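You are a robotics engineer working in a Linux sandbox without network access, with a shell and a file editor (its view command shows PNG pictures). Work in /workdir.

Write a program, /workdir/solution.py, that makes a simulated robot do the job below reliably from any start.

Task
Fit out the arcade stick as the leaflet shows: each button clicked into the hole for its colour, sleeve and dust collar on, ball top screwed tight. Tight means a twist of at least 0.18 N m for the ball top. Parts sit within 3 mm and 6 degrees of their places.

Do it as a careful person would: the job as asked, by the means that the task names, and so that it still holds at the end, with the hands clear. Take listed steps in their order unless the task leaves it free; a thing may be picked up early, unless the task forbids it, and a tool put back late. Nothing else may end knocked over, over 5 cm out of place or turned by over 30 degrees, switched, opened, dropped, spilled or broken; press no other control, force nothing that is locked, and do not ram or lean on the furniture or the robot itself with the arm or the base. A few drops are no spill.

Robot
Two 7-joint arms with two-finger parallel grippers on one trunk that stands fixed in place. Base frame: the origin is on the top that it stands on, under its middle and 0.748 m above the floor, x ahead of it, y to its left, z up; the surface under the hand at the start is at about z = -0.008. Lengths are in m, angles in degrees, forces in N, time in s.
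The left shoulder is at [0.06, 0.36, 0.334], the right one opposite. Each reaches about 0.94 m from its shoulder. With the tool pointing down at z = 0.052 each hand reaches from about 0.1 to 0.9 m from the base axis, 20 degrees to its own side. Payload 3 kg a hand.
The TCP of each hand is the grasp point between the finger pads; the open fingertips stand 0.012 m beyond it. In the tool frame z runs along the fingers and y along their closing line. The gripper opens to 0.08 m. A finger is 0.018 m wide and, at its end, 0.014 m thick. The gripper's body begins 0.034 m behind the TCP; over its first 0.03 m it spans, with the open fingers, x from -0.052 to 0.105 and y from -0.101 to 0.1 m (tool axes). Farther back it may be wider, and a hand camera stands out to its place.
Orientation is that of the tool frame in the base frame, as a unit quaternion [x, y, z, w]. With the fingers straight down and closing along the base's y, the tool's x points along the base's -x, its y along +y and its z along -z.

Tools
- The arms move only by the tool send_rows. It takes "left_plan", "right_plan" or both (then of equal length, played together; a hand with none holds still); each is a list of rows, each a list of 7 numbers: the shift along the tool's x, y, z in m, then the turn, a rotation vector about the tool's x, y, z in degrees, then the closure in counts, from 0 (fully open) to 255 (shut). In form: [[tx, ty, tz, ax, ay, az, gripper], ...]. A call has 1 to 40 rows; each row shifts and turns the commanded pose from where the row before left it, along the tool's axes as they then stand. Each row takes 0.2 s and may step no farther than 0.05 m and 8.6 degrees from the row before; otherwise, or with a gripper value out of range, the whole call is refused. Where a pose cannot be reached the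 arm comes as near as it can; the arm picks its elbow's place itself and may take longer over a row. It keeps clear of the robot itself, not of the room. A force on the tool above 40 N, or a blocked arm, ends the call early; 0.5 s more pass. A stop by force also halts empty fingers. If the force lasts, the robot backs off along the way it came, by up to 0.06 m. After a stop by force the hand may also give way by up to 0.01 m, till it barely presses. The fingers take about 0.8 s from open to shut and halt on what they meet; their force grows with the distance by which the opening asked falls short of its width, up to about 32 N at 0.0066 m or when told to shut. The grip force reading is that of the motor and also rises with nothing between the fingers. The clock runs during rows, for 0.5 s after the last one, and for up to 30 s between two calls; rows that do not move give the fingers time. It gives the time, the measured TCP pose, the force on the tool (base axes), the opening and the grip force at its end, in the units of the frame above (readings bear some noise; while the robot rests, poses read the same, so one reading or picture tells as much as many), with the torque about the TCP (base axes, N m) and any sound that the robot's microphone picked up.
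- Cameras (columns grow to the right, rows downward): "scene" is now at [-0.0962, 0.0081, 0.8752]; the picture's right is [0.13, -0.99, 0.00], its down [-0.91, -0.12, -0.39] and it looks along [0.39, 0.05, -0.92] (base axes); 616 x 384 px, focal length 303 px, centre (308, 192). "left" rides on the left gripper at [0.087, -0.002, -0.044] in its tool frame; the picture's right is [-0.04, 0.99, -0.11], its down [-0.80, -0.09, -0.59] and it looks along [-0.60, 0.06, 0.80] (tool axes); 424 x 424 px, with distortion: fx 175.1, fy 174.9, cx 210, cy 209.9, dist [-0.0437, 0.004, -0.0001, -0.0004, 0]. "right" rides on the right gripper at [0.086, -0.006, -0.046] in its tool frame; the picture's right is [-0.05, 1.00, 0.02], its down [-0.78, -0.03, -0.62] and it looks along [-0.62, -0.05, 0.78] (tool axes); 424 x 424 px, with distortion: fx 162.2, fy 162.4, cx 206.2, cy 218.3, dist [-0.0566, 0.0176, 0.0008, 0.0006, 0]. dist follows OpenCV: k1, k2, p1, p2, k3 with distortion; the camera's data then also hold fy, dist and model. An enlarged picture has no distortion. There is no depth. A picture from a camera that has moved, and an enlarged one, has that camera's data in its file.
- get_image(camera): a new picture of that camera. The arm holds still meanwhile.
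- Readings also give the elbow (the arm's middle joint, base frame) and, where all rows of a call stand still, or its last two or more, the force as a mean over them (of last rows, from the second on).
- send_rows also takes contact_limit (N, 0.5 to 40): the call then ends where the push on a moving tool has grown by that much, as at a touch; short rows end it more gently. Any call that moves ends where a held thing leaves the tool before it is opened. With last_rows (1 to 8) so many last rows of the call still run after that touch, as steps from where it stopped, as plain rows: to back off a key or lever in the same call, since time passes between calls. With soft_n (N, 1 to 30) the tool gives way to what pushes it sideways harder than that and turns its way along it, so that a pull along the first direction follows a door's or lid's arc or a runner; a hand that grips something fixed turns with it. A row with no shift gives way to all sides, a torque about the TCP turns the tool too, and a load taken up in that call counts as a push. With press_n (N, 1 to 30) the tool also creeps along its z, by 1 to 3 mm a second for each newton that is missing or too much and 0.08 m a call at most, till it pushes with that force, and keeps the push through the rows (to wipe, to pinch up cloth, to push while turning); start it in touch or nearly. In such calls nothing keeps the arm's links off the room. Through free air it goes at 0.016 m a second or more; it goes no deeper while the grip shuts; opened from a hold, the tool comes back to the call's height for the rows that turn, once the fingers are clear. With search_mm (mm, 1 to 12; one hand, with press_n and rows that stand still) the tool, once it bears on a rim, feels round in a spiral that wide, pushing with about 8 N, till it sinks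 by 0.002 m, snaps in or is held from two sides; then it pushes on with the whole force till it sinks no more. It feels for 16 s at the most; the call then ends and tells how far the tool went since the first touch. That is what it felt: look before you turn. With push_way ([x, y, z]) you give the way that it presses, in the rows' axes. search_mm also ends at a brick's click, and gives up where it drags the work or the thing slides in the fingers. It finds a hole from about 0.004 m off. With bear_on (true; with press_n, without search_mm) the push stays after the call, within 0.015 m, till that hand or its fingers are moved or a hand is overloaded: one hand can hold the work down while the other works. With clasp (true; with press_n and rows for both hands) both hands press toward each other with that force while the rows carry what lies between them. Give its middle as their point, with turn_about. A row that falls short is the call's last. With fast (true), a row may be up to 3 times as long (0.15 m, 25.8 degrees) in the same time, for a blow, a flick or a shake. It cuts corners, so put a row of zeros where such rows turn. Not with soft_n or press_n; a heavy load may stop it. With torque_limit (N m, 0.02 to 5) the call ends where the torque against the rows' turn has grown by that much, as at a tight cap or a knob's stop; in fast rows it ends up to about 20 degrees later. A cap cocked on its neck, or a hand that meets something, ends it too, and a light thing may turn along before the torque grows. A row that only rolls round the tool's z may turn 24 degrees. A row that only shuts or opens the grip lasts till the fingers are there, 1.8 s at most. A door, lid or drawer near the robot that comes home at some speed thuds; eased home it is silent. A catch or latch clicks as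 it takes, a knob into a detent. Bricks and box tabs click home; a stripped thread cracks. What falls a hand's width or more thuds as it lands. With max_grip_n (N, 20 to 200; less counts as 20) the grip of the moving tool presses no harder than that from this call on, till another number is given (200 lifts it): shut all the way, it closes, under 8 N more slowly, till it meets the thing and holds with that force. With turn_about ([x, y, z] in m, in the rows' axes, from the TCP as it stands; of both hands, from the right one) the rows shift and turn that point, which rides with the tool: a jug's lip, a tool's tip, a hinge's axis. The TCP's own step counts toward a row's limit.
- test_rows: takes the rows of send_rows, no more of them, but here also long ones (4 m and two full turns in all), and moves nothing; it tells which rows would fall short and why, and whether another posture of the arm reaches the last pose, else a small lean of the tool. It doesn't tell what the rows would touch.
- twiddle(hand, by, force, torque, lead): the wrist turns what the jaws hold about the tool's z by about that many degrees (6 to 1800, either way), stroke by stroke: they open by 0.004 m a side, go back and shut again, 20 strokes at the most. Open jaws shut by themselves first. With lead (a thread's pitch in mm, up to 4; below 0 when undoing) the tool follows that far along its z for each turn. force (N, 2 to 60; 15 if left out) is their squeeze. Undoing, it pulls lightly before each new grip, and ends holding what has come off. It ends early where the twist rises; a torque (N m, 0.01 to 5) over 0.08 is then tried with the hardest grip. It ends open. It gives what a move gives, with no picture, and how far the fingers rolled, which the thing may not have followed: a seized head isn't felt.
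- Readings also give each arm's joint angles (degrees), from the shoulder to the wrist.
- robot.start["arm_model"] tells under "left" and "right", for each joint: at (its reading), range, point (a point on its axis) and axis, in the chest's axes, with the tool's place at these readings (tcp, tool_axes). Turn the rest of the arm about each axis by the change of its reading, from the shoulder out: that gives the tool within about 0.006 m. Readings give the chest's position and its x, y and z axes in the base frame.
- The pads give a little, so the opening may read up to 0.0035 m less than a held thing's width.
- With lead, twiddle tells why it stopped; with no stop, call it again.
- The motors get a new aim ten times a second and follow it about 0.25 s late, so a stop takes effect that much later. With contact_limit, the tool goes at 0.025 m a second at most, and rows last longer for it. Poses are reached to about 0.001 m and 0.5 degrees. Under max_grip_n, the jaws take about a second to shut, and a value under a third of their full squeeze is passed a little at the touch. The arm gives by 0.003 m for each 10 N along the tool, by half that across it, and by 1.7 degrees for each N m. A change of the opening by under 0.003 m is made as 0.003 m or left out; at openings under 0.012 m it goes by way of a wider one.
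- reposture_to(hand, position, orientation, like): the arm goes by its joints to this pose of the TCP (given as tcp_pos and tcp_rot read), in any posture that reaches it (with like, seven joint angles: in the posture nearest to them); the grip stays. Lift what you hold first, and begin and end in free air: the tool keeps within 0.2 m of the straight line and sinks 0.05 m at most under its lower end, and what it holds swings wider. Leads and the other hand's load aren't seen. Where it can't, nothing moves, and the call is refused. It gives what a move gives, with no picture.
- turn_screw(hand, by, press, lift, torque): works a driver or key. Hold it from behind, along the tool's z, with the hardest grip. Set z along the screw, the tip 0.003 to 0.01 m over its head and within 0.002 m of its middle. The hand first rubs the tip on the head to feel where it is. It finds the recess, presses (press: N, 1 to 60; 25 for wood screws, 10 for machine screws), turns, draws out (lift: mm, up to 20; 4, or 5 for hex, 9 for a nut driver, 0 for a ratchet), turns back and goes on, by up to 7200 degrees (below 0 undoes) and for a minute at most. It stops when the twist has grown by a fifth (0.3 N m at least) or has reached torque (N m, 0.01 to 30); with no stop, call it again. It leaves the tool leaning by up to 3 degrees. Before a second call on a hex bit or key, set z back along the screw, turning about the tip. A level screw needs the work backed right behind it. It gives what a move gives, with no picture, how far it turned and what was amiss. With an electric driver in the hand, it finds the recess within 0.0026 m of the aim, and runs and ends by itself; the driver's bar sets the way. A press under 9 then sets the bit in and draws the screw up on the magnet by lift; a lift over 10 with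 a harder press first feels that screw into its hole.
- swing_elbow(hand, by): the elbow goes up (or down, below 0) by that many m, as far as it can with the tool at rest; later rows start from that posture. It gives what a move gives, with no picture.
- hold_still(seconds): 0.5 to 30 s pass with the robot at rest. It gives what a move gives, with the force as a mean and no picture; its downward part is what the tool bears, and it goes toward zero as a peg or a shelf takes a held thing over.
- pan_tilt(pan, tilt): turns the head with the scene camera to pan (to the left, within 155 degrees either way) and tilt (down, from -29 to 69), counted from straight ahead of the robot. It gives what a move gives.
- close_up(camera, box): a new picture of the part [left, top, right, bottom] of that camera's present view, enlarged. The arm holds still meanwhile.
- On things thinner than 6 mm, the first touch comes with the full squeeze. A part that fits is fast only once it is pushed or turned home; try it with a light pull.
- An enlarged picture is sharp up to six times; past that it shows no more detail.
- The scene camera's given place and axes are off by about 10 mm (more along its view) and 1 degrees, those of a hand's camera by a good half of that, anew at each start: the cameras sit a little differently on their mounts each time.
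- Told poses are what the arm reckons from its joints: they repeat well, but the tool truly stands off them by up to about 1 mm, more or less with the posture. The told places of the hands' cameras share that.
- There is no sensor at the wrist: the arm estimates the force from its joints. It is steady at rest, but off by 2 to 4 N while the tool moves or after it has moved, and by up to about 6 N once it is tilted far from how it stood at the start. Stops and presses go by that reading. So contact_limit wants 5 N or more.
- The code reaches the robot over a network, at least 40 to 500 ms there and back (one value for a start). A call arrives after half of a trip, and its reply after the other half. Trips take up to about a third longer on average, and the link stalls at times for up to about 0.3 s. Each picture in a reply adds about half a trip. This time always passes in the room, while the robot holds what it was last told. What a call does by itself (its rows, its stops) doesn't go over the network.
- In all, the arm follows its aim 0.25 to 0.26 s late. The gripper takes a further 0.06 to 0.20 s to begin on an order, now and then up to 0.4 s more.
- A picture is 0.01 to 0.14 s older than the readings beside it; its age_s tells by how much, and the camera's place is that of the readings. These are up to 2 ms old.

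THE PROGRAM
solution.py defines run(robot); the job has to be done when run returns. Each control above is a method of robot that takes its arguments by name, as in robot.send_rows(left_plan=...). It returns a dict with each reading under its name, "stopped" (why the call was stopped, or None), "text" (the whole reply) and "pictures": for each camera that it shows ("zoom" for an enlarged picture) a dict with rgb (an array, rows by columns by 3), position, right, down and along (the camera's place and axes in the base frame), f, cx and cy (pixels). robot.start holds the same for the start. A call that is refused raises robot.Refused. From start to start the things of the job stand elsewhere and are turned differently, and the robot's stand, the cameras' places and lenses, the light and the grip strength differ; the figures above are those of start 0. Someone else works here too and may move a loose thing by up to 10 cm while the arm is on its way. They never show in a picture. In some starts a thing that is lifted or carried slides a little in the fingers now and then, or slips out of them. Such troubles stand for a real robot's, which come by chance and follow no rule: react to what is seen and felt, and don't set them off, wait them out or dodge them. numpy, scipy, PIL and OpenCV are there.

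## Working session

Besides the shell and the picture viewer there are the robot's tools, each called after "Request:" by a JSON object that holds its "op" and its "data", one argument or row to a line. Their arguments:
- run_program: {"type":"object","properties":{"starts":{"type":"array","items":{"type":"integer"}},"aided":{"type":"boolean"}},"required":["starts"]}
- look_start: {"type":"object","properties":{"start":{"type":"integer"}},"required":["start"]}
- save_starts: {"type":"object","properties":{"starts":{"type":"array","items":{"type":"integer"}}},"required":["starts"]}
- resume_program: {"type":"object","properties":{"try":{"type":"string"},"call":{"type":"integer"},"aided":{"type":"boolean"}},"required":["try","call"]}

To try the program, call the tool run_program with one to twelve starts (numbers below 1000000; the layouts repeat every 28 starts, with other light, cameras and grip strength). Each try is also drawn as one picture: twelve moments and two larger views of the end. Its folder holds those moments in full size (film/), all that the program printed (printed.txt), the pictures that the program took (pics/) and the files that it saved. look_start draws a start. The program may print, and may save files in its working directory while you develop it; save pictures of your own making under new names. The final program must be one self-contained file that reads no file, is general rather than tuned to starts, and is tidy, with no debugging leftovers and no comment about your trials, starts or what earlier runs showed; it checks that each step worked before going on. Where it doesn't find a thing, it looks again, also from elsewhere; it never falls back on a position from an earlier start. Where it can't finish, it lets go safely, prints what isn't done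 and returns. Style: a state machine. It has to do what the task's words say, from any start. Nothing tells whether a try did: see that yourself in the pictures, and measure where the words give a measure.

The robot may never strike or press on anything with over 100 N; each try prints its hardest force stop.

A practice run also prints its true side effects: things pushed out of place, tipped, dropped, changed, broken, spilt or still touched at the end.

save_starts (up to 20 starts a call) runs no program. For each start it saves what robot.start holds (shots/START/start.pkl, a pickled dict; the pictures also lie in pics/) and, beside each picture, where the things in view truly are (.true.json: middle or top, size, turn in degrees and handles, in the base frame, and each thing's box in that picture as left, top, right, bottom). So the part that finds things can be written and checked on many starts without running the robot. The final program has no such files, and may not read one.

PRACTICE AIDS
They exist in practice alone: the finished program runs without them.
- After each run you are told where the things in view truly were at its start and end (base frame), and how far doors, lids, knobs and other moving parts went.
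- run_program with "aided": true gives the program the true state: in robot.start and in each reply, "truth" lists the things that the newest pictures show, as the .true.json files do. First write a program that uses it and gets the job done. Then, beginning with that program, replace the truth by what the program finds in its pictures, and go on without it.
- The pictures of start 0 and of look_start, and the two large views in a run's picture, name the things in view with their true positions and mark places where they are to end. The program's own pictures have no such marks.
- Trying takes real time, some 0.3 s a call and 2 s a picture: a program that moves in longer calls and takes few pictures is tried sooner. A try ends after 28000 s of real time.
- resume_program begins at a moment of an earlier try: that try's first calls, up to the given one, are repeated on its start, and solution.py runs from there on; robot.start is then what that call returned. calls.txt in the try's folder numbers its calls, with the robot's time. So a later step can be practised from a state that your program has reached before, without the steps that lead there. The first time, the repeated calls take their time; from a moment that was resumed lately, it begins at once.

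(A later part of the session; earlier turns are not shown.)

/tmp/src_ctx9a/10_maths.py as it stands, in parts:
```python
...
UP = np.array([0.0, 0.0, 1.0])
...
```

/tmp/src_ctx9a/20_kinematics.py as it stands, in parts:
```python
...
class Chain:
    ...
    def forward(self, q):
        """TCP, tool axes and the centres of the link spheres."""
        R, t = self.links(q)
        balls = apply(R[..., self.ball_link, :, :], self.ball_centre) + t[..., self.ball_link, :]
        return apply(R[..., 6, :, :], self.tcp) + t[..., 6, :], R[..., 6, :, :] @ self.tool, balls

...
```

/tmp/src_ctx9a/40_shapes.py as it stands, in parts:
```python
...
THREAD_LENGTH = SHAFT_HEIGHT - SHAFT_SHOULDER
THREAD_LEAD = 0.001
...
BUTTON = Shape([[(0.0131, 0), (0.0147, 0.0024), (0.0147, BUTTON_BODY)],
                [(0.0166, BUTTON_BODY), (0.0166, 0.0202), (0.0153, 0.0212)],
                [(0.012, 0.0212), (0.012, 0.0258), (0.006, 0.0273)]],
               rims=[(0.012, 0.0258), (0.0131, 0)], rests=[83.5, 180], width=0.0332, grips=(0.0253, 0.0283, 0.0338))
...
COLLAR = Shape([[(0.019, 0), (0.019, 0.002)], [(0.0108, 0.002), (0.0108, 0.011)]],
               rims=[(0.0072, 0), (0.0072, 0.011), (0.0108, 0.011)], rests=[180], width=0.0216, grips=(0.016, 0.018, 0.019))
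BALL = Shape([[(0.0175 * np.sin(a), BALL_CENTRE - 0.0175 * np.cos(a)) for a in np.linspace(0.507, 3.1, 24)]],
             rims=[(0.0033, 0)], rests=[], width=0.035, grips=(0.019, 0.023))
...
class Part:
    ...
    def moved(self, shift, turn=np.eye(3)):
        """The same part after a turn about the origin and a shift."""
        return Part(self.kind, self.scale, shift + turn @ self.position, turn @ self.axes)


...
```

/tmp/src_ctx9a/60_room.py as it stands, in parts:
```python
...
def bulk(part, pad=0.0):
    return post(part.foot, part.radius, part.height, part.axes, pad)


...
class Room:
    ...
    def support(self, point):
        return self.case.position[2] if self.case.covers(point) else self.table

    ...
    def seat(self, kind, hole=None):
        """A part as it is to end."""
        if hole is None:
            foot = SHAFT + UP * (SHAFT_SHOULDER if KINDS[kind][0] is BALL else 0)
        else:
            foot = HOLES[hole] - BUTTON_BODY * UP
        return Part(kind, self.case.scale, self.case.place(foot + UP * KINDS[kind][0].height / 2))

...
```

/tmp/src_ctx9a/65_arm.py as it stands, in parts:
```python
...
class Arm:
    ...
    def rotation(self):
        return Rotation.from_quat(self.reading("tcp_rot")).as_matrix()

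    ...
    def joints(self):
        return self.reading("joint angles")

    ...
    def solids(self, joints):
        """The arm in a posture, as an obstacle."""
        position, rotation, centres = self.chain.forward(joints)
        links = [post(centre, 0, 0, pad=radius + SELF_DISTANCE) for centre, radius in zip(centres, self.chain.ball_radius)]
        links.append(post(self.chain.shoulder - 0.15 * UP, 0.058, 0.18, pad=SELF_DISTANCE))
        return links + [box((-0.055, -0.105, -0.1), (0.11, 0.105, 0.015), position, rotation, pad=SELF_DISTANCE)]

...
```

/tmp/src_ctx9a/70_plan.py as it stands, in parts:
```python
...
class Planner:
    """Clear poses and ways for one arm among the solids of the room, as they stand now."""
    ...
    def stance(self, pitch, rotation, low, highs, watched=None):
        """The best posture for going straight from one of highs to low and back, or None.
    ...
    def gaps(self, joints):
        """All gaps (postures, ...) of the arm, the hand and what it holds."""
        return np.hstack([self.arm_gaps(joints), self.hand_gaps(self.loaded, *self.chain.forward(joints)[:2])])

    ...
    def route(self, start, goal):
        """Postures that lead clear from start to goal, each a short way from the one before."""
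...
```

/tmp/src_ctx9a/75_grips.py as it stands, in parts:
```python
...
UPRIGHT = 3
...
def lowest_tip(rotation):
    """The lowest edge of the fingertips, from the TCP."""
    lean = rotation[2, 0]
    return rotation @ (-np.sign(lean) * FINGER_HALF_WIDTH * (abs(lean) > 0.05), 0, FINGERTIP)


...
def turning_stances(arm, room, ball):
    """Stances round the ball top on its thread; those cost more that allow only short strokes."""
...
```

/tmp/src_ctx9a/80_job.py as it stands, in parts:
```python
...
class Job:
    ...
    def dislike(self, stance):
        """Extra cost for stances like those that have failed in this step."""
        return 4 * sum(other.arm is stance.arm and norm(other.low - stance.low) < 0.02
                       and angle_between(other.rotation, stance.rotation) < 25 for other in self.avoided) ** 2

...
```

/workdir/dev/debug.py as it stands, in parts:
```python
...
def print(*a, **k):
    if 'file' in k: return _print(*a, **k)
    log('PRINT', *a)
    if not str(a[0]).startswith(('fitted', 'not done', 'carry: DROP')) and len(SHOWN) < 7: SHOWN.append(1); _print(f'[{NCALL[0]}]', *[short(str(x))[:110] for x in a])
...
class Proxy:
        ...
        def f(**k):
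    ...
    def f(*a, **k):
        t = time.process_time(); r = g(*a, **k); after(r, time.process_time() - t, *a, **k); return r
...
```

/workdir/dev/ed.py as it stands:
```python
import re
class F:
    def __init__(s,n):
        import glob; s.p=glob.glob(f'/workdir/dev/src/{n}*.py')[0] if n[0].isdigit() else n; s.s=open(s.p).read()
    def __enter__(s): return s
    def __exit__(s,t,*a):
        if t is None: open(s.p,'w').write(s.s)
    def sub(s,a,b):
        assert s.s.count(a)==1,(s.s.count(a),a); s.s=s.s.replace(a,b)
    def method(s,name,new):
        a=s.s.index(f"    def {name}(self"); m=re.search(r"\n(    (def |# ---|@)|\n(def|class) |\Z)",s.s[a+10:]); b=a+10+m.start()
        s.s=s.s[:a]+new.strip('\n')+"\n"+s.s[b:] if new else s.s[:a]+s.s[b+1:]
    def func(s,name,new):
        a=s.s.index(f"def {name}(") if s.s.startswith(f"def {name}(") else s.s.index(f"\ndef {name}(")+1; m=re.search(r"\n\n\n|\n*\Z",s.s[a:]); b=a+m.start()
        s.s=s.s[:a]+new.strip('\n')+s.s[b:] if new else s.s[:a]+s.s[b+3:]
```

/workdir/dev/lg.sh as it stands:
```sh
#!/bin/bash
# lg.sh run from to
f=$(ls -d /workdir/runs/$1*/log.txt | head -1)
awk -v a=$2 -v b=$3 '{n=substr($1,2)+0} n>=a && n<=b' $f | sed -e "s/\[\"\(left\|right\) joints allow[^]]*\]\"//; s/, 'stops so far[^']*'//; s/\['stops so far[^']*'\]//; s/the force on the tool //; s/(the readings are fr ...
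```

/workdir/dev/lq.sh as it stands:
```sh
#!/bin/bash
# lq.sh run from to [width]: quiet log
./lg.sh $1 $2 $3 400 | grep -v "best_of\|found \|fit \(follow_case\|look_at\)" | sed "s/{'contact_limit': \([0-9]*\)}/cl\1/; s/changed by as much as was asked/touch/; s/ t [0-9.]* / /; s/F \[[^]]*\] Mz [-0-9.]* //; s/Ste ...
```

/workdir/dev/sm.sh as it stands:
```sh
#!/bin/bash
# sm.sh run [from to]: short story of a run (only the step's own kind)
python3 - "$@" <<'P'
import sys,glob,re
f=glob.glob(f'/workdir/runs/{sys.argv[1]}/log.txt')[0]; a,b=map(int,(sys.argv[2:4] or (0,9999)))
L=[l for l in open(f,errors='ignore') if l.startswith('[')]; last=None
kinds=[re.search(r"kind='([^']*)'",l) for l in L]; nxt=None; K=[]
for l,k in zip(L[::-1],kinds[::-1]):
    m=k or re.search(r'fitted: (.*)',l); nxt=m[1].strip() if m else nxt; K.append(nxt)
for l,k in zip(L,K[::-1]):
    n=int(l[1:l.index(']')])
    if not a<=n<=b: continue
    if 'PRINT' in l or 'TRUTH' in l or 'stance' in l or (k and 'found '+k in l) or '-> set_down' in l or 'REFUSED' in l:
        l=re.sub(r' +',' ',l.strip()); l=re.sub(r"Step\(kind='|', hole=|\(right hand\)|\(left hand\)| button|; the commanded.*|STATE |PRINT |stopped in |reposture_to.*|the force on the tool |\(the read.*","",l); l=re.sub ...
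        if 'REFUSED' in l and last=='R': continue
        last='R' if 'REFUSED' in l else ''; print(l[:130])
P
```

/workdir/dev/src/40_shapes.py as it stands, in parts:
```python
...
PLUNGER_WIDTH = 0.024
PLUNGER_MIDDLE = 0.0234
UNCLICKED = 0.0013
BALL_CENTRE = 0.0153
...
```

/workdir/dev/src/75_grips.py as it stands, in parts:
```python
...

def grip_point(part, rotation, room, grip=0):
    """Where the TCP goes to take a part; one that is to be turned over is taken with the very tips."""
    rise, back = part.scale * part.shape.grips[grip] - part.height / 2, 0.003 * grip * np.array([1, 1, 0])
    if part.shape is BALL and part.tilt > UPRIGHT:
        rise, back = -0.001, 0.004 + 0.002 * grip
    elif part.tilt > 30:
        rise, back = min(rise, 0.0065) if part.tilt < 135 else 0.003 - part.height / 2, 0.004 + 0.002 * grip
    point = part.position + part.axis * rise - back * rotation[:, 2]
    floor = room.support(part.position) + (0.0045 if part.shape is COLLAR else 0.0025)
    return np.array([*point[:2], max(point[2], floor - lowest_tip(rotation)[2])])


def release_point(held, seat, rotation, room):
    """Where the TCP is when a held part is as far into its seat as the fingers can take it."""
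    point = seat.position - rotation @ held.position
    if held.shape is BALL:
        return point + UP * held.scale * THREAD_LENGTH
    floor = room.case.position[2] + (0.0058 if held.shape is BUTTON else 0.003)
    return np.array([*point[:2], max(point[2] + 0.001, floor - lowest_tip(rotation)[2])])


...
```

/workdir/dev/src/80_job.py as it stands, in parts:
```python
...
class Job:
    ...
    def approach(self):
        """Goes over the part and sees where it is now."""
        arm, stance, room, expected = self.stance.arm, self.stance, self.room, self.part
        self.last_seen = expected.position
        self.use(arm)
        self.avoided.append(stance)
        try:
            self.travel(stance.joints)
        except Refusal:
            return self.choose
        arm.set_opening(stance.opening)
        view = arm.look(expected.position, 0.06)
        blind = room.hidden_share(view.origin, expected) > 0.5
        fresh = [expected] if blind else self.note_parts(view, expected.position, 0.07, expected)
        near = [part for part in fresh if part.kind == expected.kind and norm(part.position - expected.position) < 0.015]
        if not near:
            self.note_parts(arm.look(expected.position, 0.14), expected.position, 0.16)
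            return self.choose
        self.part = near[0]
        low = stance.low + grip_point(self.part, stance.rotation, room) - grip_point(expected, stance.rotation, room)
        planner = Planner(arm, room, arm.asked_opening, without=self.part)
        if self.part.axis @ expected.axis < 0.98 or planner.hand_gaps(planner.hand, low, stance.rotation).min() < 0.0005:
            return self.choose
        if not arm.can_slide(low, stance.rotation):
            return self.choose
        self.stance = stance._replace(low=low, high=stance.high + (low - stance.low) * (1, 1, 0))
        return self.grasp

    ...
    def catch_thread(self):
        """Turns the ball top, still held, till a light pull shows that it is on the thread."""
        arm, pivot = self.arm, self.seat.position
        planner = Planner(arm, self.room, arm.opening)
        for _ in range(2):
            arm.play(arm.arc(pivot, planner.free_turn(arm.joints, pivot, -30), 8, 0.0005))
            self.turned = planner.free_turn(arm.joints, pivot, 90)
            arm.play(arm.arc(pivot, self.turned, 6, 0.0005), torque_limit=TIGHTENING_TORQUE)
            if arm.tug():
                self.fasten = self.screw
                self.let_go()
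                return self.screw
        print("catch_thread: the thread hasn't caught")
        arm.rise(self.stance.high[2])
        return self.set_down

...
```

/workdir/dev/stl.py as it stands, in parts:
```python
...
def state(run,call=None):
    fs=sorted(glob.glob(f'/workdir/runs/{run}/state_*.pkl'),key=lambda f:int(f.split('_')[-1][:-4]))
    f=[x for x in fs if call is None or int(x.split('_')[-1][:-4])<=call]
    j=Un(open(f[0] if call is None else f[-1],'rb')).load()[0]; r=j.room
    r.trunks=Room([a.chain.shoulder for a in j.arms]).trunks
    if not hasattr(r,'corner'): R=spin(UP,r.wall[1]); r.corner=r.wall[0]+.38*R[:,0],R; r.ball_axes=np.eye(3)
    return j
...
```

```bash
cd /workdir/dev && python3 - <<'E'
from ed import *
with F('75') as f:
    f.func('grip_point','''
def grip_point(part, rotation, room, grip=0):
    """Where the TCP goes to take a part; one that is to be turned over is taken with the very tips."""
    rise, back = part.scale * part.shape.grips[grip] - part.height / 2, 0.003 * grip * np.array([1, 1, 0])
    if part.shape is BALL and part.tilt > UPRIGHT:
        rise, back = -0.001, 0.004 + 0.002 * grip
    elif part.tilt > 30:
        rise, back = min(rise, 0.0065) if part.tilt < 135 else 0.003 - part.height / 2, 0.004 + 0.002 * grip
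    elif part.shape is BUTTON and grip == PLUNGER_GRIP:
        return plunger_point(part, rotation)
    point = part.position + part.axis * rise - back * rotation[:, 2]
    floor = room.support(part.position) + (0.0045 if part.shape is COLLAR else 0.0025)
    return np.array([*point[:2], max(point[2], floor - lowest_tip(rotation)[2])])


def plunger_point(button, rotation):
    """Where the TCP goes for the fingers to pass over a button's rim and meet the middle of its plunger."""
    tip, lean = lowest_tip(rotation), rotation[:, 2] * (1, 1, 0)
    return button.foot + UP * button.scale * PLUNGER_FOOT - (tip if tip @ lean > 0 else tip * UP)
''')
with F('40') as f:
    f.sub("PLUNGER_MIDDLE = 0.0234\n","PLUNGER_FOOT = 0.0215\nPLUNGER_MIDDLE = 0.0234\nPLUNGER_GRIP = 2\n")
E
grep -n "^52[5-7] \|^54[3-5] " ../runs/046_start812023/calls.txt | cut -c1-400; ./lg.sh 046_start812023 525 526 330; ./lg.sh 046_start812023 544 545 330;  ./lq.sh 046_start812023 560 575 150; cat src/20_kinematics.py | head -60; sed -n 56,150p src/65_arm.py
```

```text
525:525 741.6 s send_rows
526:526 745.3 s reposture_to
527:527 746.8 s send_rows
543:543 760.4 s reposture_to
544:544 762.0 s reposture_to
545:545 763.6 s reposture_to
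[525] . send l 5 t 741.6 [138.5 572. 130.6] F [-1. -0.1 -1.6] Mz 0.15 op 0.0422 
[525] STATE -> screw cpu 0.0
[526] . repo l 0 t 745.3 [160.3 591.7 126.9] F [0.3 0. 0.5] Mz 0.18 op 0.0422 [ 27 32 -98 158 -134 -29 57] stopped : passed its limit at 43 N ['stopped (left hand): passed its limit at 43 N ']
[526] PRINT screw: stopped (left hand): passed its limit at 43 N 
[544] . repo l 0 t 762.0 [347.9 428.8 150.8] F [0.7 2.7 0. ] Mz 0.22 op 0.0418 [ 11 18 -41 138 31 94 -14] 
[545] . repo l 0 t 763.6 [231.2 489.8 101.9] F [3.8 1.2 1.1] Mz -0.03 op 0.0418 [ 21 36 -67 149 41 92 -21] stopped : passed its limit at 49 N ['stopped (left hand): passed its limit at 49 N ']
[545] PRINT screw: stopped (left hand): passed its limit at 49 N 
[560] -> screw cpu 1.2
[561] . repo l 0 [350.2 518.3 487.8] op 0.0418 [ 0 -39 -18 128 -14 96 10] 
[562] . repo l 0 [222.7 624.2 329.7] op 0.0418 [ 10 -50 -51 143 -36 100 17] 
[563] . repo l 0 [137.1 571.3 148.9] op 0.0418 [ 18 -56 -82 158 -54 99 21] 
[564] . send l 2 [137.1 571.3 149. ] op 0.0456 
[566] . send l 1 [138. 571.5 149. ] op 0.0456 
[567] . send l 13 cl6 [137.4 571.3 100.7] op 0.0456 
[567] -> stroke cpu 2.3
[568] . send l 10 [137.5 570.6 100.1] op 0.0456 
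[569] . send l 2 [137.6 570.9 100.1] op 0.034 
[570] . send l 12 {'torque_limit': 0.35} [136.9 571.3 100. ] op 0.034 
[571] . send l 2 [136.8 571.3 100. ] op 0.0462 
[572] . send l 14 [137.8 571.2 100.2] op 0.0462 
[573] . send l 2 [137.7 571. 100.2] op 0.0337 
[574] . send l 14 {'torque_limit': 0.35} [136.9 571.3 99.6] op 0.0337 row 14 : the torque grew by the amount asked 
[575] . send l 7 [136.9 571.3 99.6] op 0.0337 
# ---------------------------------------------------------------- kinematics


def turn_between(axis, a, b):
    """Angle in radians about the axis that takes a towards b."""
    return np.arctan2(dot(np.cross(a, b), axis), dot(a, b) - dot(a, axis) * dot(b, axis))


def two_turns(first, second, a, b, sign):
    """Angles (s, t) with spin(first, s) spin(second, t) a = b, for square axes; NaN if none."""
    p, q = dot(b, first), dot(a, second)
    with np.errstate(invalid="ignore"):
        r = sign * np.sqrt(dot(a, a) - p * p - q * q)
    mid = p[..., None] * first + q[..., None] * second + r[..., None] * np.cross(first, second)
    return turn_between(first, mid, b), turn_between(second, a, mid)


class Chain:
    """Joint geometry of one arm, with spheres that cover its links."""

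    def __init__(self, start, hand):
        model = start["arm_model"][hand]
        chest, axes = np.array(start["chest position"]), np.array(start["chest axes"])
        self.at = np.array(model["at"])
        self.limits = np.array(model["range"])
        self.points = chest + np.array(model["point"]) @ axes
        self.axes = unit(np.array(model["axis"]) @ axes)
        self.tcp = chest + np.array(model["tcp"]) @ axes
        self.tool = Rotation.from_matrix((np.array(model["tool_axes"]) @ axes).T).as_matrix()
        self.shoulder = self.points[1]
        self.side = np.sign(self.shoulder[1])

        top, elbow, wrist, flange = self.points[[2, 3, 5, 6]]
        upper = unit(top - self.shoulder)
        fore = self.axes[4] * np.sign(self.axes[4] @ (wrist - elbow))
        strut, down = -self.side * self.axes[5], self.tool[:, 2]
        balls = [(1, self.shoulder + s * self.axes[1], 0.062) for s in (-0.075, 0.075)]
        balls += [(2, self.shoulder + s * upper, 0.064) for s in (0.1, 0.17, 0.24)]
        balls += [(3, elbow + s * self.axes[3], 0.06) for s in (-0.06, 0.0, 0.06)]
        balls += [(3, wrist - s * fore, 0.062) for s in (0.32, 0.26, 0.2)]
        balls += [(4, wrist - s * fore + 0.08 * strut, 0.042) for s in (0.16, 0.11, 0.06)]
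        balls += [(4, wrist + 0.07 * strut, 0.062), (5, wrist, 0.056)]
        balls += [(5, flange - s * down, r) for s, r in ((0.15, 0.052), (0.11, 0.052), (0.07, 0.047), (0.035, 0.047))]
        self.ball_link = np.array([b[0] for b in balls])
        self.ball_centre = np.array([b[1] for b in balls])
        self.ball_radius = np.array([b[2] for b in balls])

    def links(self, q):
        """Rigid motions (R, t) of the seven links for joint angles q (..., 7)."""
        angles = np.radians(np.asarray(q) - self.at)
        R, t, turns, shifts = np.eye(3), np.zeros(3), [], []
        for i in range(7):
            joint = spin(self.axes[i], angles[..., i])
            t = t + apply(R, self.points[i] - apply(joint, self.points[i]))
            R = R @ joint
            turns.append(R)
            shifts.append(t)
        return np.stack(turns, -3), np.stack(shifts, -2)

    def forward(self, q):

    def close_up(self, camera, low, high):
        return self.robot.close_up(camera=camera, box=[float(v) for v in (*low, *high)])["pictures"]["zoom"]

    def overview(self, camera, fix, tiles=3):
        """A sharp view of the work area."""
        whole = View(self.robot.get_image(camera=camera)["pictures"][camera])
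        (near, right), (far, left) = WORK_AREA
        corners = whole.project(np.array([(near, 0, 0), (0.1, left, 0), (0.1, right, 0), (far + 0.1, 0, 0)]))
        low, high = np.maximum(corners.min(0), 1), np.minimum(corners.max(0), whole.size - 1)
        size = whole.size * min(0.98, np.max((high - low) / whole.size))
        low = np.clip((low + high - size) / 2, 2, whole.size - size - 2)
        cells = [low + size * cell / tiles for cell in itertools.product(range(tiles), repeat=2)]
        return View(stitch([self.close_up(camera, cell - 1, cell + size / tiles + 1) for cell in cells]), fix)


class Arm:
    """One arm with its gripper and camera.

    aim is the pose that it was last told; held is the part in its fingers, in the tool frame.
    """

    def __init__(self, rig, name):
        self.rig, self.name = rig, name
        self.chain = Chain(rig.readings, name)
        self.lens = rig.readings["pictures"][name]
        self.mount = {key: self.lens[key] @ self.rotation for key in ("right", "down", "along")}
        self.eye = (self.lens["position"] - self.position) @ self.rotation
        self.fix = np.zeros(6)
        self.aim = self.position, self.rotation
        self.asked_opening = FULL_OPENING
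        self.held = None
        self.refused = np.empty((0, 7))
        self.out_of_reach = []
        self.visited = []

    def reading(self, what):
        return np.array(self.rig.readings[f"{self.name}_{what}"])

    @property
    def position(self):
        return self.reading("tcp_pos")

    @property
    def rotation(self):
        return Rotation.from_quat(self.reading("tcp_rot")).as_matrix()

    @property
    def joints(self):
        return self.reading("joint angles")

    @property
    def opening(self):
        return float(self.reading("opening"))

    def carried(self):
        return self.held.moved(self.position, self.rotation)

    def hold(self, part):
        self.held = part.moved(-self.position @ self.rotation, self.rotation.T)

    def camera_at(self, position, rotation):
        told = {key: rotation @ axis for key, axis in self.mount.items()}
        return View(dict(self.lens, position=position + rotation @ self.eye, **told), self.fix)

    def look(self, point, radius):
        """A close-up from the hand camera of what lies within a radius of a point."""
        whole = self.camera_at(self.position, self.rotation)
        pixels = whole.project(point + radius * np.concatenate([circle(1), [UP / 2, -UP / 2]]))
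        low, high = np.clip([pixels.min(0), pixels.max(0)], 0, whole.size)
        size = whole.size * np.clip(np.max((high - low) / whole.size), 1 / 6, 0.95)
        low = np.clip((low + high - size) / 2, 1, whole.size - size - 1)
        return View(self.rig.close_up(self.name, low, low + size), self.fix)

    def fingers(self):
        """Corners of the blocks of the gripper that the hand camera can't see through."""
        gap, blocks = self.opening / 2, [((-0.03, 0.03), (-0.102, 0.102), (-0.04, -0.034))]
        for side in (-1, 1):
            blocks += [((-0.009, 0.009), (side * gap, side * (gap + 0.014)), (-0.007, FINGERTIP)),
                       ((-0.01, 0.01), (side * (gap + 0.009), side * (gap + 0.026)), (-0.034, -0.007))]
        return [self.position + np.array(list(itertools.product(*block))) @ self.rotation.T for block in blocks]

    def solids(self, joints):
        """The arm in a posture, as an obstacle."""
        position, rotation, centres = self.chain.forward(joints)
        links = [post(centre, 0, 0, pad=radius + SELF_DISTANCE) for centre, radius in zip(centres, self.chain.ball_radius)]
        links.append(post(self.chain.shoulder - 0.15 * UP, 0.058, 0.18, pad=SELF_DISTANCE))
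        return links + [box((-0.055, -0.105, -0.1), (0.11, 0.105, 0.015), position, rotation, pad=SELF_DISTANCE)]

    def line(self, position, rotation, step):
        """Poses on a straight way from the present aim."""
        start, axes = self.aim
        turn = np.zeros(3) if rotation is None else Rotation.from_matrix(axes.T @ rotation).as_rotvec()
        count = int(np.clip(np.ceil(max(norm(position - start) / step, np.degrees(norm(turn)) / 6)), 1, 40))
        return [(start + share * (position - start), axes @ Rotation.from_rotvec(share * turn).as_matrix())
```

```bash
cd /workdir/dev && sed -n 150,260p src/65_arm.py; sed -n 1,33p src/65_arm.py; cat > t_x.py <<'E'
from stl import *
run='046_start812023'
print(sorted(int(f.split('_')[-1][:-4]) for f in glob.glob(f'/workdir/runs/{run}/state_*.pkl'))[-14:])
for c in (525,542):
    j=state(run,c); a=j.arms[0]; print(c,a.joints.round(),a.position, a.held, j.room.on_shaft, j.room.case.position, j.room.table)
    thread_left = j.seat.scale * max(0.0, THREAD_LENGTH - THREAD_LEAD * j.turned / 360)
    options = [stance for arm in j.arms for stance in turning_stances(arm, j.room, j.seat.moved(UP * thread_left))]
    st = min(options, key=lambda stance: stance.cost + 2 * (stance.arm is not j.arm) + j.dislike(stance))
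    print(st.joints.round(),st.cost,st.pitch)
    P=Planner(a,j.room,a.opening); R=[a.joints]+P.route(a.joints,st.joints)
    for q in R: print('   ',q.round(),(a.chain.forward(q)[0]*1e3).round())
E
python3 t_x.py
```

```text
        return [(start + share * (position - start), axes @ Rotation.from_rotvec(share * turn).as_matrix())
                for share in np.linspace(0, 1, count + 1)[1:]]

    def arc(self, pivot, degrees, step, sink=0.0):
        """Poses of a clockwise turn about the upright line through a pivot."""
        start, axes = self.aim
        shares = np.linspace(0, 1, 2 + int(abs(degrees) / step))[1:]
        return [(pivot + turn @ (start - pivot) - share * sink * UP, turn @ axes)
                for share, turn in zip(shares, spin(UP, -np.radians(degrees) * shares))]

    def plan(self, poses):
        """The rows that lead from the present aim through poses; the robot takes shifts to 0.1 mm."""
        (start, axes), rows = self.aim, []
        for position, rotation in poses:
            shift = np.round((position - start) @ axes, 4)
            turn = Rotation.from_matrix(axes.T @ rotation).as_rotvec(degrees=True)
            rows.append([*shift.tolist(), *turn.tolist(), float(255 * (1 - self.asked_opening / FULL_OPENING))])
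            start, axes = start + axes @ shift, rotation
        return {f"{self.name}_plan": rows}

    def play(self, poses, **options):
        """Goes through poses; returns why that was stopped, if it was."""
        stopped = self.rig.act("send_rows", **self.plan(poses), **options)["stopped"]
        self.aim = (self.position, self.rotation) if stopped or "press_n" in options else poses[-1]
        return stopped

    def can_slide(self, position, rotation):
        """Whether the robot would go to a pose in a straight line."""
        return "fall short" not in self.rig.robot.test_rows(**self.plan(self.line(position, rotation, 0.02)))["text"]

    def can_reach(self, position, rotation):
        """Whether the robot has any posture for a pose."""
        if not self.fell_short(position, rotation):
            if "no clear posture" not in self.rig.robot.test_rows(**self.plan([(position, rotation)]))["text"]:
                return True
            self.out_of_reach.append((position, rotation))
        return False

    def fell_short(self, position, rotation):
        """Whether a pose much like this one has proved out of reach."""
        return any(norm(position - place) < 0.0025 and angle_between(rotation, axes) < 6 for place, axes in self.out_of_reach)

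    def move(self, position, rotation=None, step=0.02, **options):
        """Goes straight to a pose."""
        for _ in range(3):
            stopped = self.play(self.line(position, rotation, step), **options)
            if stopped:
                raise Setback(stopped)
            if norm(position - self.position) < 0.002:
                return
            self.aim = self.position, self.rotation
        raise Setback("the arm fell short of its aim")

    def rise(self, level):
        """Goes straight up to a level, also out of a touch."""
        for _ in range(3):
            goal = np.array([*self.aim[0][:2], max(level, self.position[2])])
            if not self.play(self.line(goal, None, 0.01)):
                return
        raise Setback("the hand can't be raised")

    def feel(self, position, step=0.0012):
        """Creeps towards a point; returns whether a touch stopped it."""
        start, axes = self.aim
        stopped = self.play(self.line(position, None, step), contact_limit=6)
        if stopped and "as was asked" not in stopped:
            raise Setback(stopped)
        if stopped:
            way = unit(position - start)
            self.aim = start + way * dot(self.position - start, way), axes
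        return bool(stopped)

    def ease_off(self):
        """Takes away the hand's downward push."""
        self.play(self.line(np.array([*self.aim[0][:2], self.position[2]]), None, 0.002))

    def tug(self):
        """Whether what the fingers hold stays put under a light pull."""
        self.ease_off()
        rest = self.aim[0]
        self.play(self.line(rest + 0.003 * UP, None, 0.0008))
        fast = self.position[2] < rest[2] + 0.0015
        self.play(self.line(rest, None, 0.001))
        return fast

    def set_opening(self, opening):
        self.asked_opening = min(opening, FULL_OPENING)
        self.play([self.aim] * 2)

    def reposture(self, joints):
        position, rotation, _ = self.chain.forward(joints)
        self.visited = self.visited[-11:] + [self.joints]
        stopped = self.rig.act("reposture_to", hand=self.name, position=position.tolist(), like=joints.tolist(),
                               orientation=Rotation.from_matrix(rotation).as_quat().tolist())["stopped"]
        arrived = not stopped and norm(position - self.position) < 0.002
        self.aim = (position, rotation) if arrived else (self.position, self.rotation)
        if stopped:
            raise Setback(stopped)

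    def parking(self):
        """The posture in which the arm is high up and out of the scene camera's way, its elbow off the wall."""
        postures = self.chain.postures(np.array([0.45, 0.28 * self.chain.side, 0.55]), FINGERS_DOWN, 1.0)
        elbows = self.chain.forward(postures)[2][:, self.chain.ball_link == 3][:, 1]
        return postures[np.argmin(norm(elbows - (0, 0.32 * self.chain.side, 0.7)) + np.abs(postures[:, 2]) / 5000)]
# ---------------------------------------------------------------- the robot

FULL_OPENING = 0.08
FINGERTIP = 0.012
FINGER_HALF_WIDTH = 0.009


class Setback(Exception):
    """A step didn't go as planned."""


class Refusal(Setback):
    """The robot wouldn't do a call, and nothing has moved."""


def fill(low, high, radius):
    """Spheres (x, y, z, radius) that fill a box."""
    lines = [np.linspace(a + radius, b - radius, int((b - a - 2 * radius) / (1.6 * radius) + 1.99))
             for a, b in zip(low, high)]
    return np.array([(*centre, radius) for centre in itertools.product(*lines)])


PALM = np.concatenate([fill((-0.021, -0.103, -0.0535), (0.021, 0.103, -0.0335), 0.01),
                       fill((-0.023, -0.104, -0.108), (0.023, 0.104, -0.038), 0.023),
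                       fill((-0.033, -0.095, -0.155), (0.033, 0.095, -0.089), 0.033),
                       fill((-0.033, -0.05, -0.12), (0.033, 0.05, -0.054), 0.033),
                       fill((-0.054, -0.022, -0.054), (-0.044, 0.022, -0.044), 0.005),
                       fill((-0.055, -0.023, -0.085), (-0.027, 0.023, -0.044), 0.014)])
HAND_CAMERA = np.array([(0.092, 0, -0.066, 0.023), (0.062, 0, -0.081, 0.011), (0.043, 0, -0.088, 0.011)])
FINGER = np.concatenate([fill((-0.009, 0, -0.008), (0.009, 0.014, FINGERTIP), 0.004),
                         fill((-0.011, 0.003, -0.04), (0.011, 0.028, -0.008), 0.011)])


[363, 374, 401, 421, 435, 446, 463, 473, 491, 503, 525, 542, 560, 672]
525 [  23.   31.  -97.  158. -140.  -33.   60.] [0.1385 0.572  0.1306] None ['sleeve', 'collar'] [0.2306 0.5726 0.0464] -0.006124725777342889
[ 36.  68. -91. 155.  46.  94. -53.] 8.88874196488985 40
    [  23.   31.  -97.  158. -140.  -33.   60.] [139. 572. 131.]
    [ 45.  40. -95. 158. -84.   6.  31.] [256. 716. 156.]
    [ 66.  50. -94. 158. -29.  45.   3.] [258. 683. 232.]
    [ 51.  59. -93. 157.   8.  69. -25.] [126. 636. 213.]
    [ 36.  68. -91. 155.  46.  94. -53.] [138. 572. 149.]
542 [ -8. -28.  14. 114.   6.  94.   5.] [0.45   0.2796 0.5504] None ['sleeve', 'collar'] [0.23   0.5723 0.0464] -0.0061300297901946965
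[ 35.  65. -99. 162.  56.  94. -33.] 9.435301202360764 30
    [ -8. -28.  14. 114.   6.  94.   5.] [450. 280. 550.]
    [  3.  -5. -14. 126.  19.  94.  -5.] [455. 369. 319.]
    [ 13.  19. -43. 138.  31.  94. -14.] [348. 429. 151.]
    [ 24.  42. -71. 150.  44.  94. -24.] [218. 498. 101.]
    [ 35.  65. -99. 162.  56.  94. -33.] [138. 572. 149.]
```

```bash
cd /workdir/dev && cat > t_x.py <<'E'
from stl import *
run='046_start812023'
for c,q0,q1 in ((525,[27,32,-98,158,-134,-29,57],[45,40,-95,158,-84,6,31]),(542,[21,36,-67,149,41,92,-21],[24,42,-71,150,44,94,-24])):
    j=state(run,c); a=j.arms[0]
    P=Planner(a,j.room,a.opening); P.solids.append(bulk(j.seat.moved(.008*UP))); n=len(P.solids)
    Q=np.linspace(q0,q1,8)[:5].astype(float); g=P.gaps(Q)
    print(c,'ball hand gap',(g[:,-1]*1e3).round(),'ball arm gap',(g[:,n-1]*1e3).round())
    g[:,-1]=1; g[:,n-1]=1; print('  others',(g.min(1)*1e3).round(),g.argmin(1),n)
E
python3 t_x.py; ./lq.sh 046_start812023 574 600 130
```

```text
525 ball hand gap [-3. 12. 23. 24. 36.] ball arm gap [100.  97.  98. 103. 111.]
  others [33. 37. 44. 37. 31.] [87 87 64 64 64] 64
542 ball hand gap [ -8. -10. -12. -14. -16.] ball arm gap [76. 74. 72. 70. 68.]
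  others [22. 21. 20. 19. 19.] [87 87 87 87 87] 64
[574] . send l 14 {'torque_limit': 0.35} [136.9 571.3 99.6] op 0.0337 row 14 : the torque grew by the amount asked 
[575] . send l 7 [136.9 571.3 99.6] op 0.0337 
[576] . send l 2 [136.9 571.3 99.5] op 0.0459 
[576] -> stroke cpu 0.0
[577] . send l 14 [138.2 570.3 100. ] op 0.0459 
[578] . send l 2 [138.2 570.3 100. ] op 0.0343 
[579] . send l 14 {'torque_limit': 0.35} [135.8 571. 99.4] op 0.0343 
[580] . send l 2 [135.7 571. 99.4] op 0.0456 
[581] . send l 14 [138.5 571.1 99.8] op 0.0456 
[582] . send l 2 [138.3 570.8 99.8] op 0.0347 
[583] . send l 14 {'torque_limit': 0.35} [136.1 571.1 99.2] op 0.0347 
[584] . send l 2 [137.4 571.2 99.1] op 0.0456 
[585] . send l 14 [138.4 570.2 99.6] op 0.0456 
[586] . send l 2 [138.4 570.1 99.6] op 0.0347 
[587] . send l 14 {'torque_limit': 0.35} [135.8 571. 99.2] op 0.0347 
[588] . send l 2 [135.7 571. 99.2] op 0.0459 
[589] . send l 14 [137.6 570.8 99.2] op 0.0459 
[590] . send l 2 [137.8 570.8 99.2] op 0.0347 
[591] . send l 14 {'torque_limit': 0.35} [136.9 570.6 98.6] op 0.0347 row 10 : the torque grew by the amount asked 
[592] . send l 7 [136.9 570.6 98.6] op 0.0347 
[593] . send l 2 [136.9 570.6 98.6] op 0.0456 
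[593] -> stroke cpu 0.0
[594] . send l 10 [138. 570.6 99.1] op 0.0456 
[595] . send l 2 [137.9 570.5 99.1] op 0.0343 
[596] . send l 13 {'torque_limit': 0.35} [135.9 571.1 98.7] op 0.0343 
[597] . send l 2 [135.9 571.1 98.6] op 0.0456 
[598] . send l 13 [137.6 570.4 98.9] op 0.0456 
[599] . send l 2 [137.7 570.5 98.9] op 0.0343 
[600] . send l 13 {'torque_limit': 0.35} [136.2 571.2 98.5] op 0.0343 
```

```bash
cd /workdir/dev && python3 - <<'E'
from ed import *
with F('80') as f:
    f.sub('''        planner = Planner(arm, self.room, arm.opening)
        for _ in range(4):
            for posture in planner.route''','''        planner = Planner(arm, self.room, arm.opening)
        if self.steps and self.seat.shape is BALL:
            planner.solids.append(bulk(self.seat.moved(UP * THREAD_LENGTH)))
        for _ in range(4):
            for posture in planner.route''')
E
./sm.sh 046_start5600 | grep -v found | cut -c1-90 | tail -22; ./lq.sh 046_start1027 55 75 250;  ./lq.sh 046_start77030 503 518 170
```

```text
[260] fitted: yellow
[261] stance blue6) right cost 9.3 pitch 10 yaw -30 [ 195 -117 18]
[278] stance blue6) right cost 5.6 pitch 10 yaw 30 [242 108 63]
[303] fitted: blue
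[304] stance green5) right cost 8.4 pitch 15 yaw -30 [ 65 172 18]
[315] stance green5) right cost 5.7 pitch 15 yaw 40 [246 150 63]
[354] fitted: green
[355] stance red4) right cost 6.1 pitch 20 yaw -105 [334 423 18]
[370] stance red4) right cost 5.3 pitch 20 yaw -70 [236 191 64]
[395] fitted: red
[710] stance sleeveNone) right cost 16 pitch 40 yaw -0 [76 5.4 16]
[724] stance sleeveNone) right cost 6.1 pitch 40 yaw -0 [268 274 69]
[734] fitted: sleeve
[735] stance collarNone) right cost 6.4 pitch 0 yaw 135 [322 -46 8.2]
[749] stance collarNone) right cost 3.9 pitch -0 yaw 140 [269 274 62 ]
[758] fitted: collar
[774] stance ball topNone) right cost 2.7 pitch 0 yaw 15 [428 -32 11]
[784] -> set_down cpu 0.0
[832] inspected ['ball top [420 -20 8.2] tilt 0.0 s 0.98 err [-0.9 0.6 -0.8] truetilt 0']
[833] stance ball topNone) right cost 2.5 pitch 0 yaw 180 [420 -20 10]
[846] stance ball topNone) right cost 1.3 pitch -0 yaw 180 [269 273 99 ]
[927] fitted: ball top
[56] . repo r 0 [262. 209.9 183.5] op 0.0799 [ 26 42 58 101 -46 76 -20] 
[57] . repo r 0 [276.7 242.5 243.8] op 0.0799 [ 29 56 73 85 -68 103 -30] 
[59] . repo r 0 [269. 213.8 176.3] op 0.0799 [ 32 40 49 99 -40 75 -78] 
[60] . repo r 0 [366. 173.2 184.6] op 0.0799 [ 34 24 28 112 -15 48 -125] 
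[61] ADJUST [('s', 1.0), ('l', 1.0), ('l', 1.0), ('l', 0.9), ('l', 1.0), ('l', 1.0), ('l', 1.0), ('l', 0.95), ('r', 1.0), ('r', 1.0), ('r', 1.0), ('r', 1.0), ('r', 0.99), ('r', 1.0), ('r', 0.9)] rms 28.19 k 0.5897 [285.8 139.6 74. ] ([0.348, 0.22, 0.
[61] PRINT calibrate: the views of the case don't agree
[61] -> make_way cpu 0.0
[62] . send l 1 [450.2 280. 549.8] op 0.0799 
[63] . send r 6 [366. 173.1 417.8] op 0.0799 
[64] . send r 1 [365.8 173. 418.4] op 0.0799 
[65] -> make_way cpu 0.0
[66] . send l 1 [450.1 280.2 549.8] op 0.0799 
[67] . send r 1 [365.8 173.1 418.4] op 0.0799 
[68] -> make_way cpu 0.0
[69] . send l 1 [450.1 280.2 549.8] op 0.0799 
[70] . send r 1 [365.8 173.1 418.4] op 0.0799 
[71] . repo r 0 [ 450.1 -279.9 549.9] op 0.0799 [ -7 -28 13 114 6 93 5] 
[72] . repo l 0 [450.1 280.2 549.8] op 0.0799 [ -7 -28 14 114 6 93 5] 
[73] -> survey cpu 0.0
[503] . send r 5 cl10 [346.3 75.7 101.9] op 0.033 
[504] fit check_grip ball top [347.2 76.3 99. ] tilt 0.3 s 1.00 err [ 0.2 0.3 -1. ] truetilt 1 moved [ 0.3 -0. 0.3]
[504] fit check_grip ball top [346.9 76.2 99.1] tilt 1.0 s 1.00 err [-0.1 0.2 -0.9] truetilt 1 moved [ 0.7 -0. 0.2]
[505] . send r 1 cl10 [346.4 75.7 98.8] op 0.033 
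[506] . send r 5 cl6 [346.6 75.5 95.2] op 0.033 row 5 : touch 
[506] -> catch_thread cpu 0.1
[507] . send r 4 [346.7 75.5 95.3] op 0.033 
[508] . send r 16 {'torque_limit': 0.3} [346.8 76.2 95.3] op 0.033 
[509] . send r 1 [346.7 76.1 95.4] op 0.033 
[510] . send r 4 [346.4 77.2 98.6] op 0.033 
[511] . send r 4 [346.5 76.8 95.6] op 0.0328 
[512] . send r 4 [346.2 76.5 95.5] op 0.0328 
[513] . send r 8 {'torque_limit': 0.3} [346.5 76.9 95.5] op 0.0328 
[514] . send r 1 [346.5 76.8 95.5] op 0.0328 
[515] . send r 4 [346.4 77.1 98.6] op 0.0328 
[516] . send r 4 [346.4 76.7 95.4] op 0.0328 
[516] PRINT catch_thread: the thread hasn't caught
[517] . send r 3 [346.6 77. 125.2] op 0.0328 
[517] -> set_down cpu 0.1
[518] . send r 11 [ 339.1 -140. 125.7] op 0.0328 
```

```bash
cd /workdir/dev && grep -n "THREAD_LENGTH)))" src/80_job.py; grep -c plunger_point src/75_grips.py; ./lq.sh 046_start5600 395 712 100 | grep -v "repo\|send" | awk '{k=$2 $3; if(k!=p) print; p=k}' | head -60; grep "REFUSED" ../runs/046_start1027/log.txt | cut -c1-250
```

```text
485:            planner.solids.append(bulk(self.seat.moved(UP * THREAD_LENGTH)))
2
[395] -> tick_off cpu 0.2
[395] PRINT fitted: red button
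[395] -> choose cpu 0.0
[395] -> recover cpu 0.0
[410] -> search cpu 4.0
[436] -> choose cpu 6.1
[436] -> recover cpu 0.0
[451] -> search cpu 4.4
[476] -> choose cpu 5.0
[476] -> recover cpu 0.0
[491] -> search cpu 3.8
[516] -> choose cpu 5.9
[516] -> recover cpu 0.0
[531] -> search cpu 3.5
[556] -> choose cpu 5.7
[556] -> recover cpu 0.0
[571] -> search cpu 3.4
[596] -> choose cpu 5.3
[596] -> recover cpu 0.0
[611] -> search cpu 3.4
[636] -> choose cpu 5.4
[636] -> recover cpu 0.0
[651] -> search cpu 3.6
[676] -> choose cpu 5.8
[676] -> recover cpu 0.0
[691] -> search cpu 3.7
[709] -> choose cpu 3.9
[710] -> approach cpu 0.6
[710] stance 'sleeve', hole=None) right cost 16.6 pitch 40 yaw -0 [76. 5.4 16.3]
[65]    . REFUSED reposture_to {'position': [0.45, -0.28, 0.55], 'like': [-7.835, -27.864, 13.987, 113.516, 6.495, 93.619, 5.0]} right it found no way there; nothing moved
[68]    . REFUSED reposture_to {'position': [0.45, -0.28, 0.55], 'like': [-7.835, -27.864, 13.987, 113.516, 6.495, 93.619, 5.0]} right it found no way there; nothing moved
```

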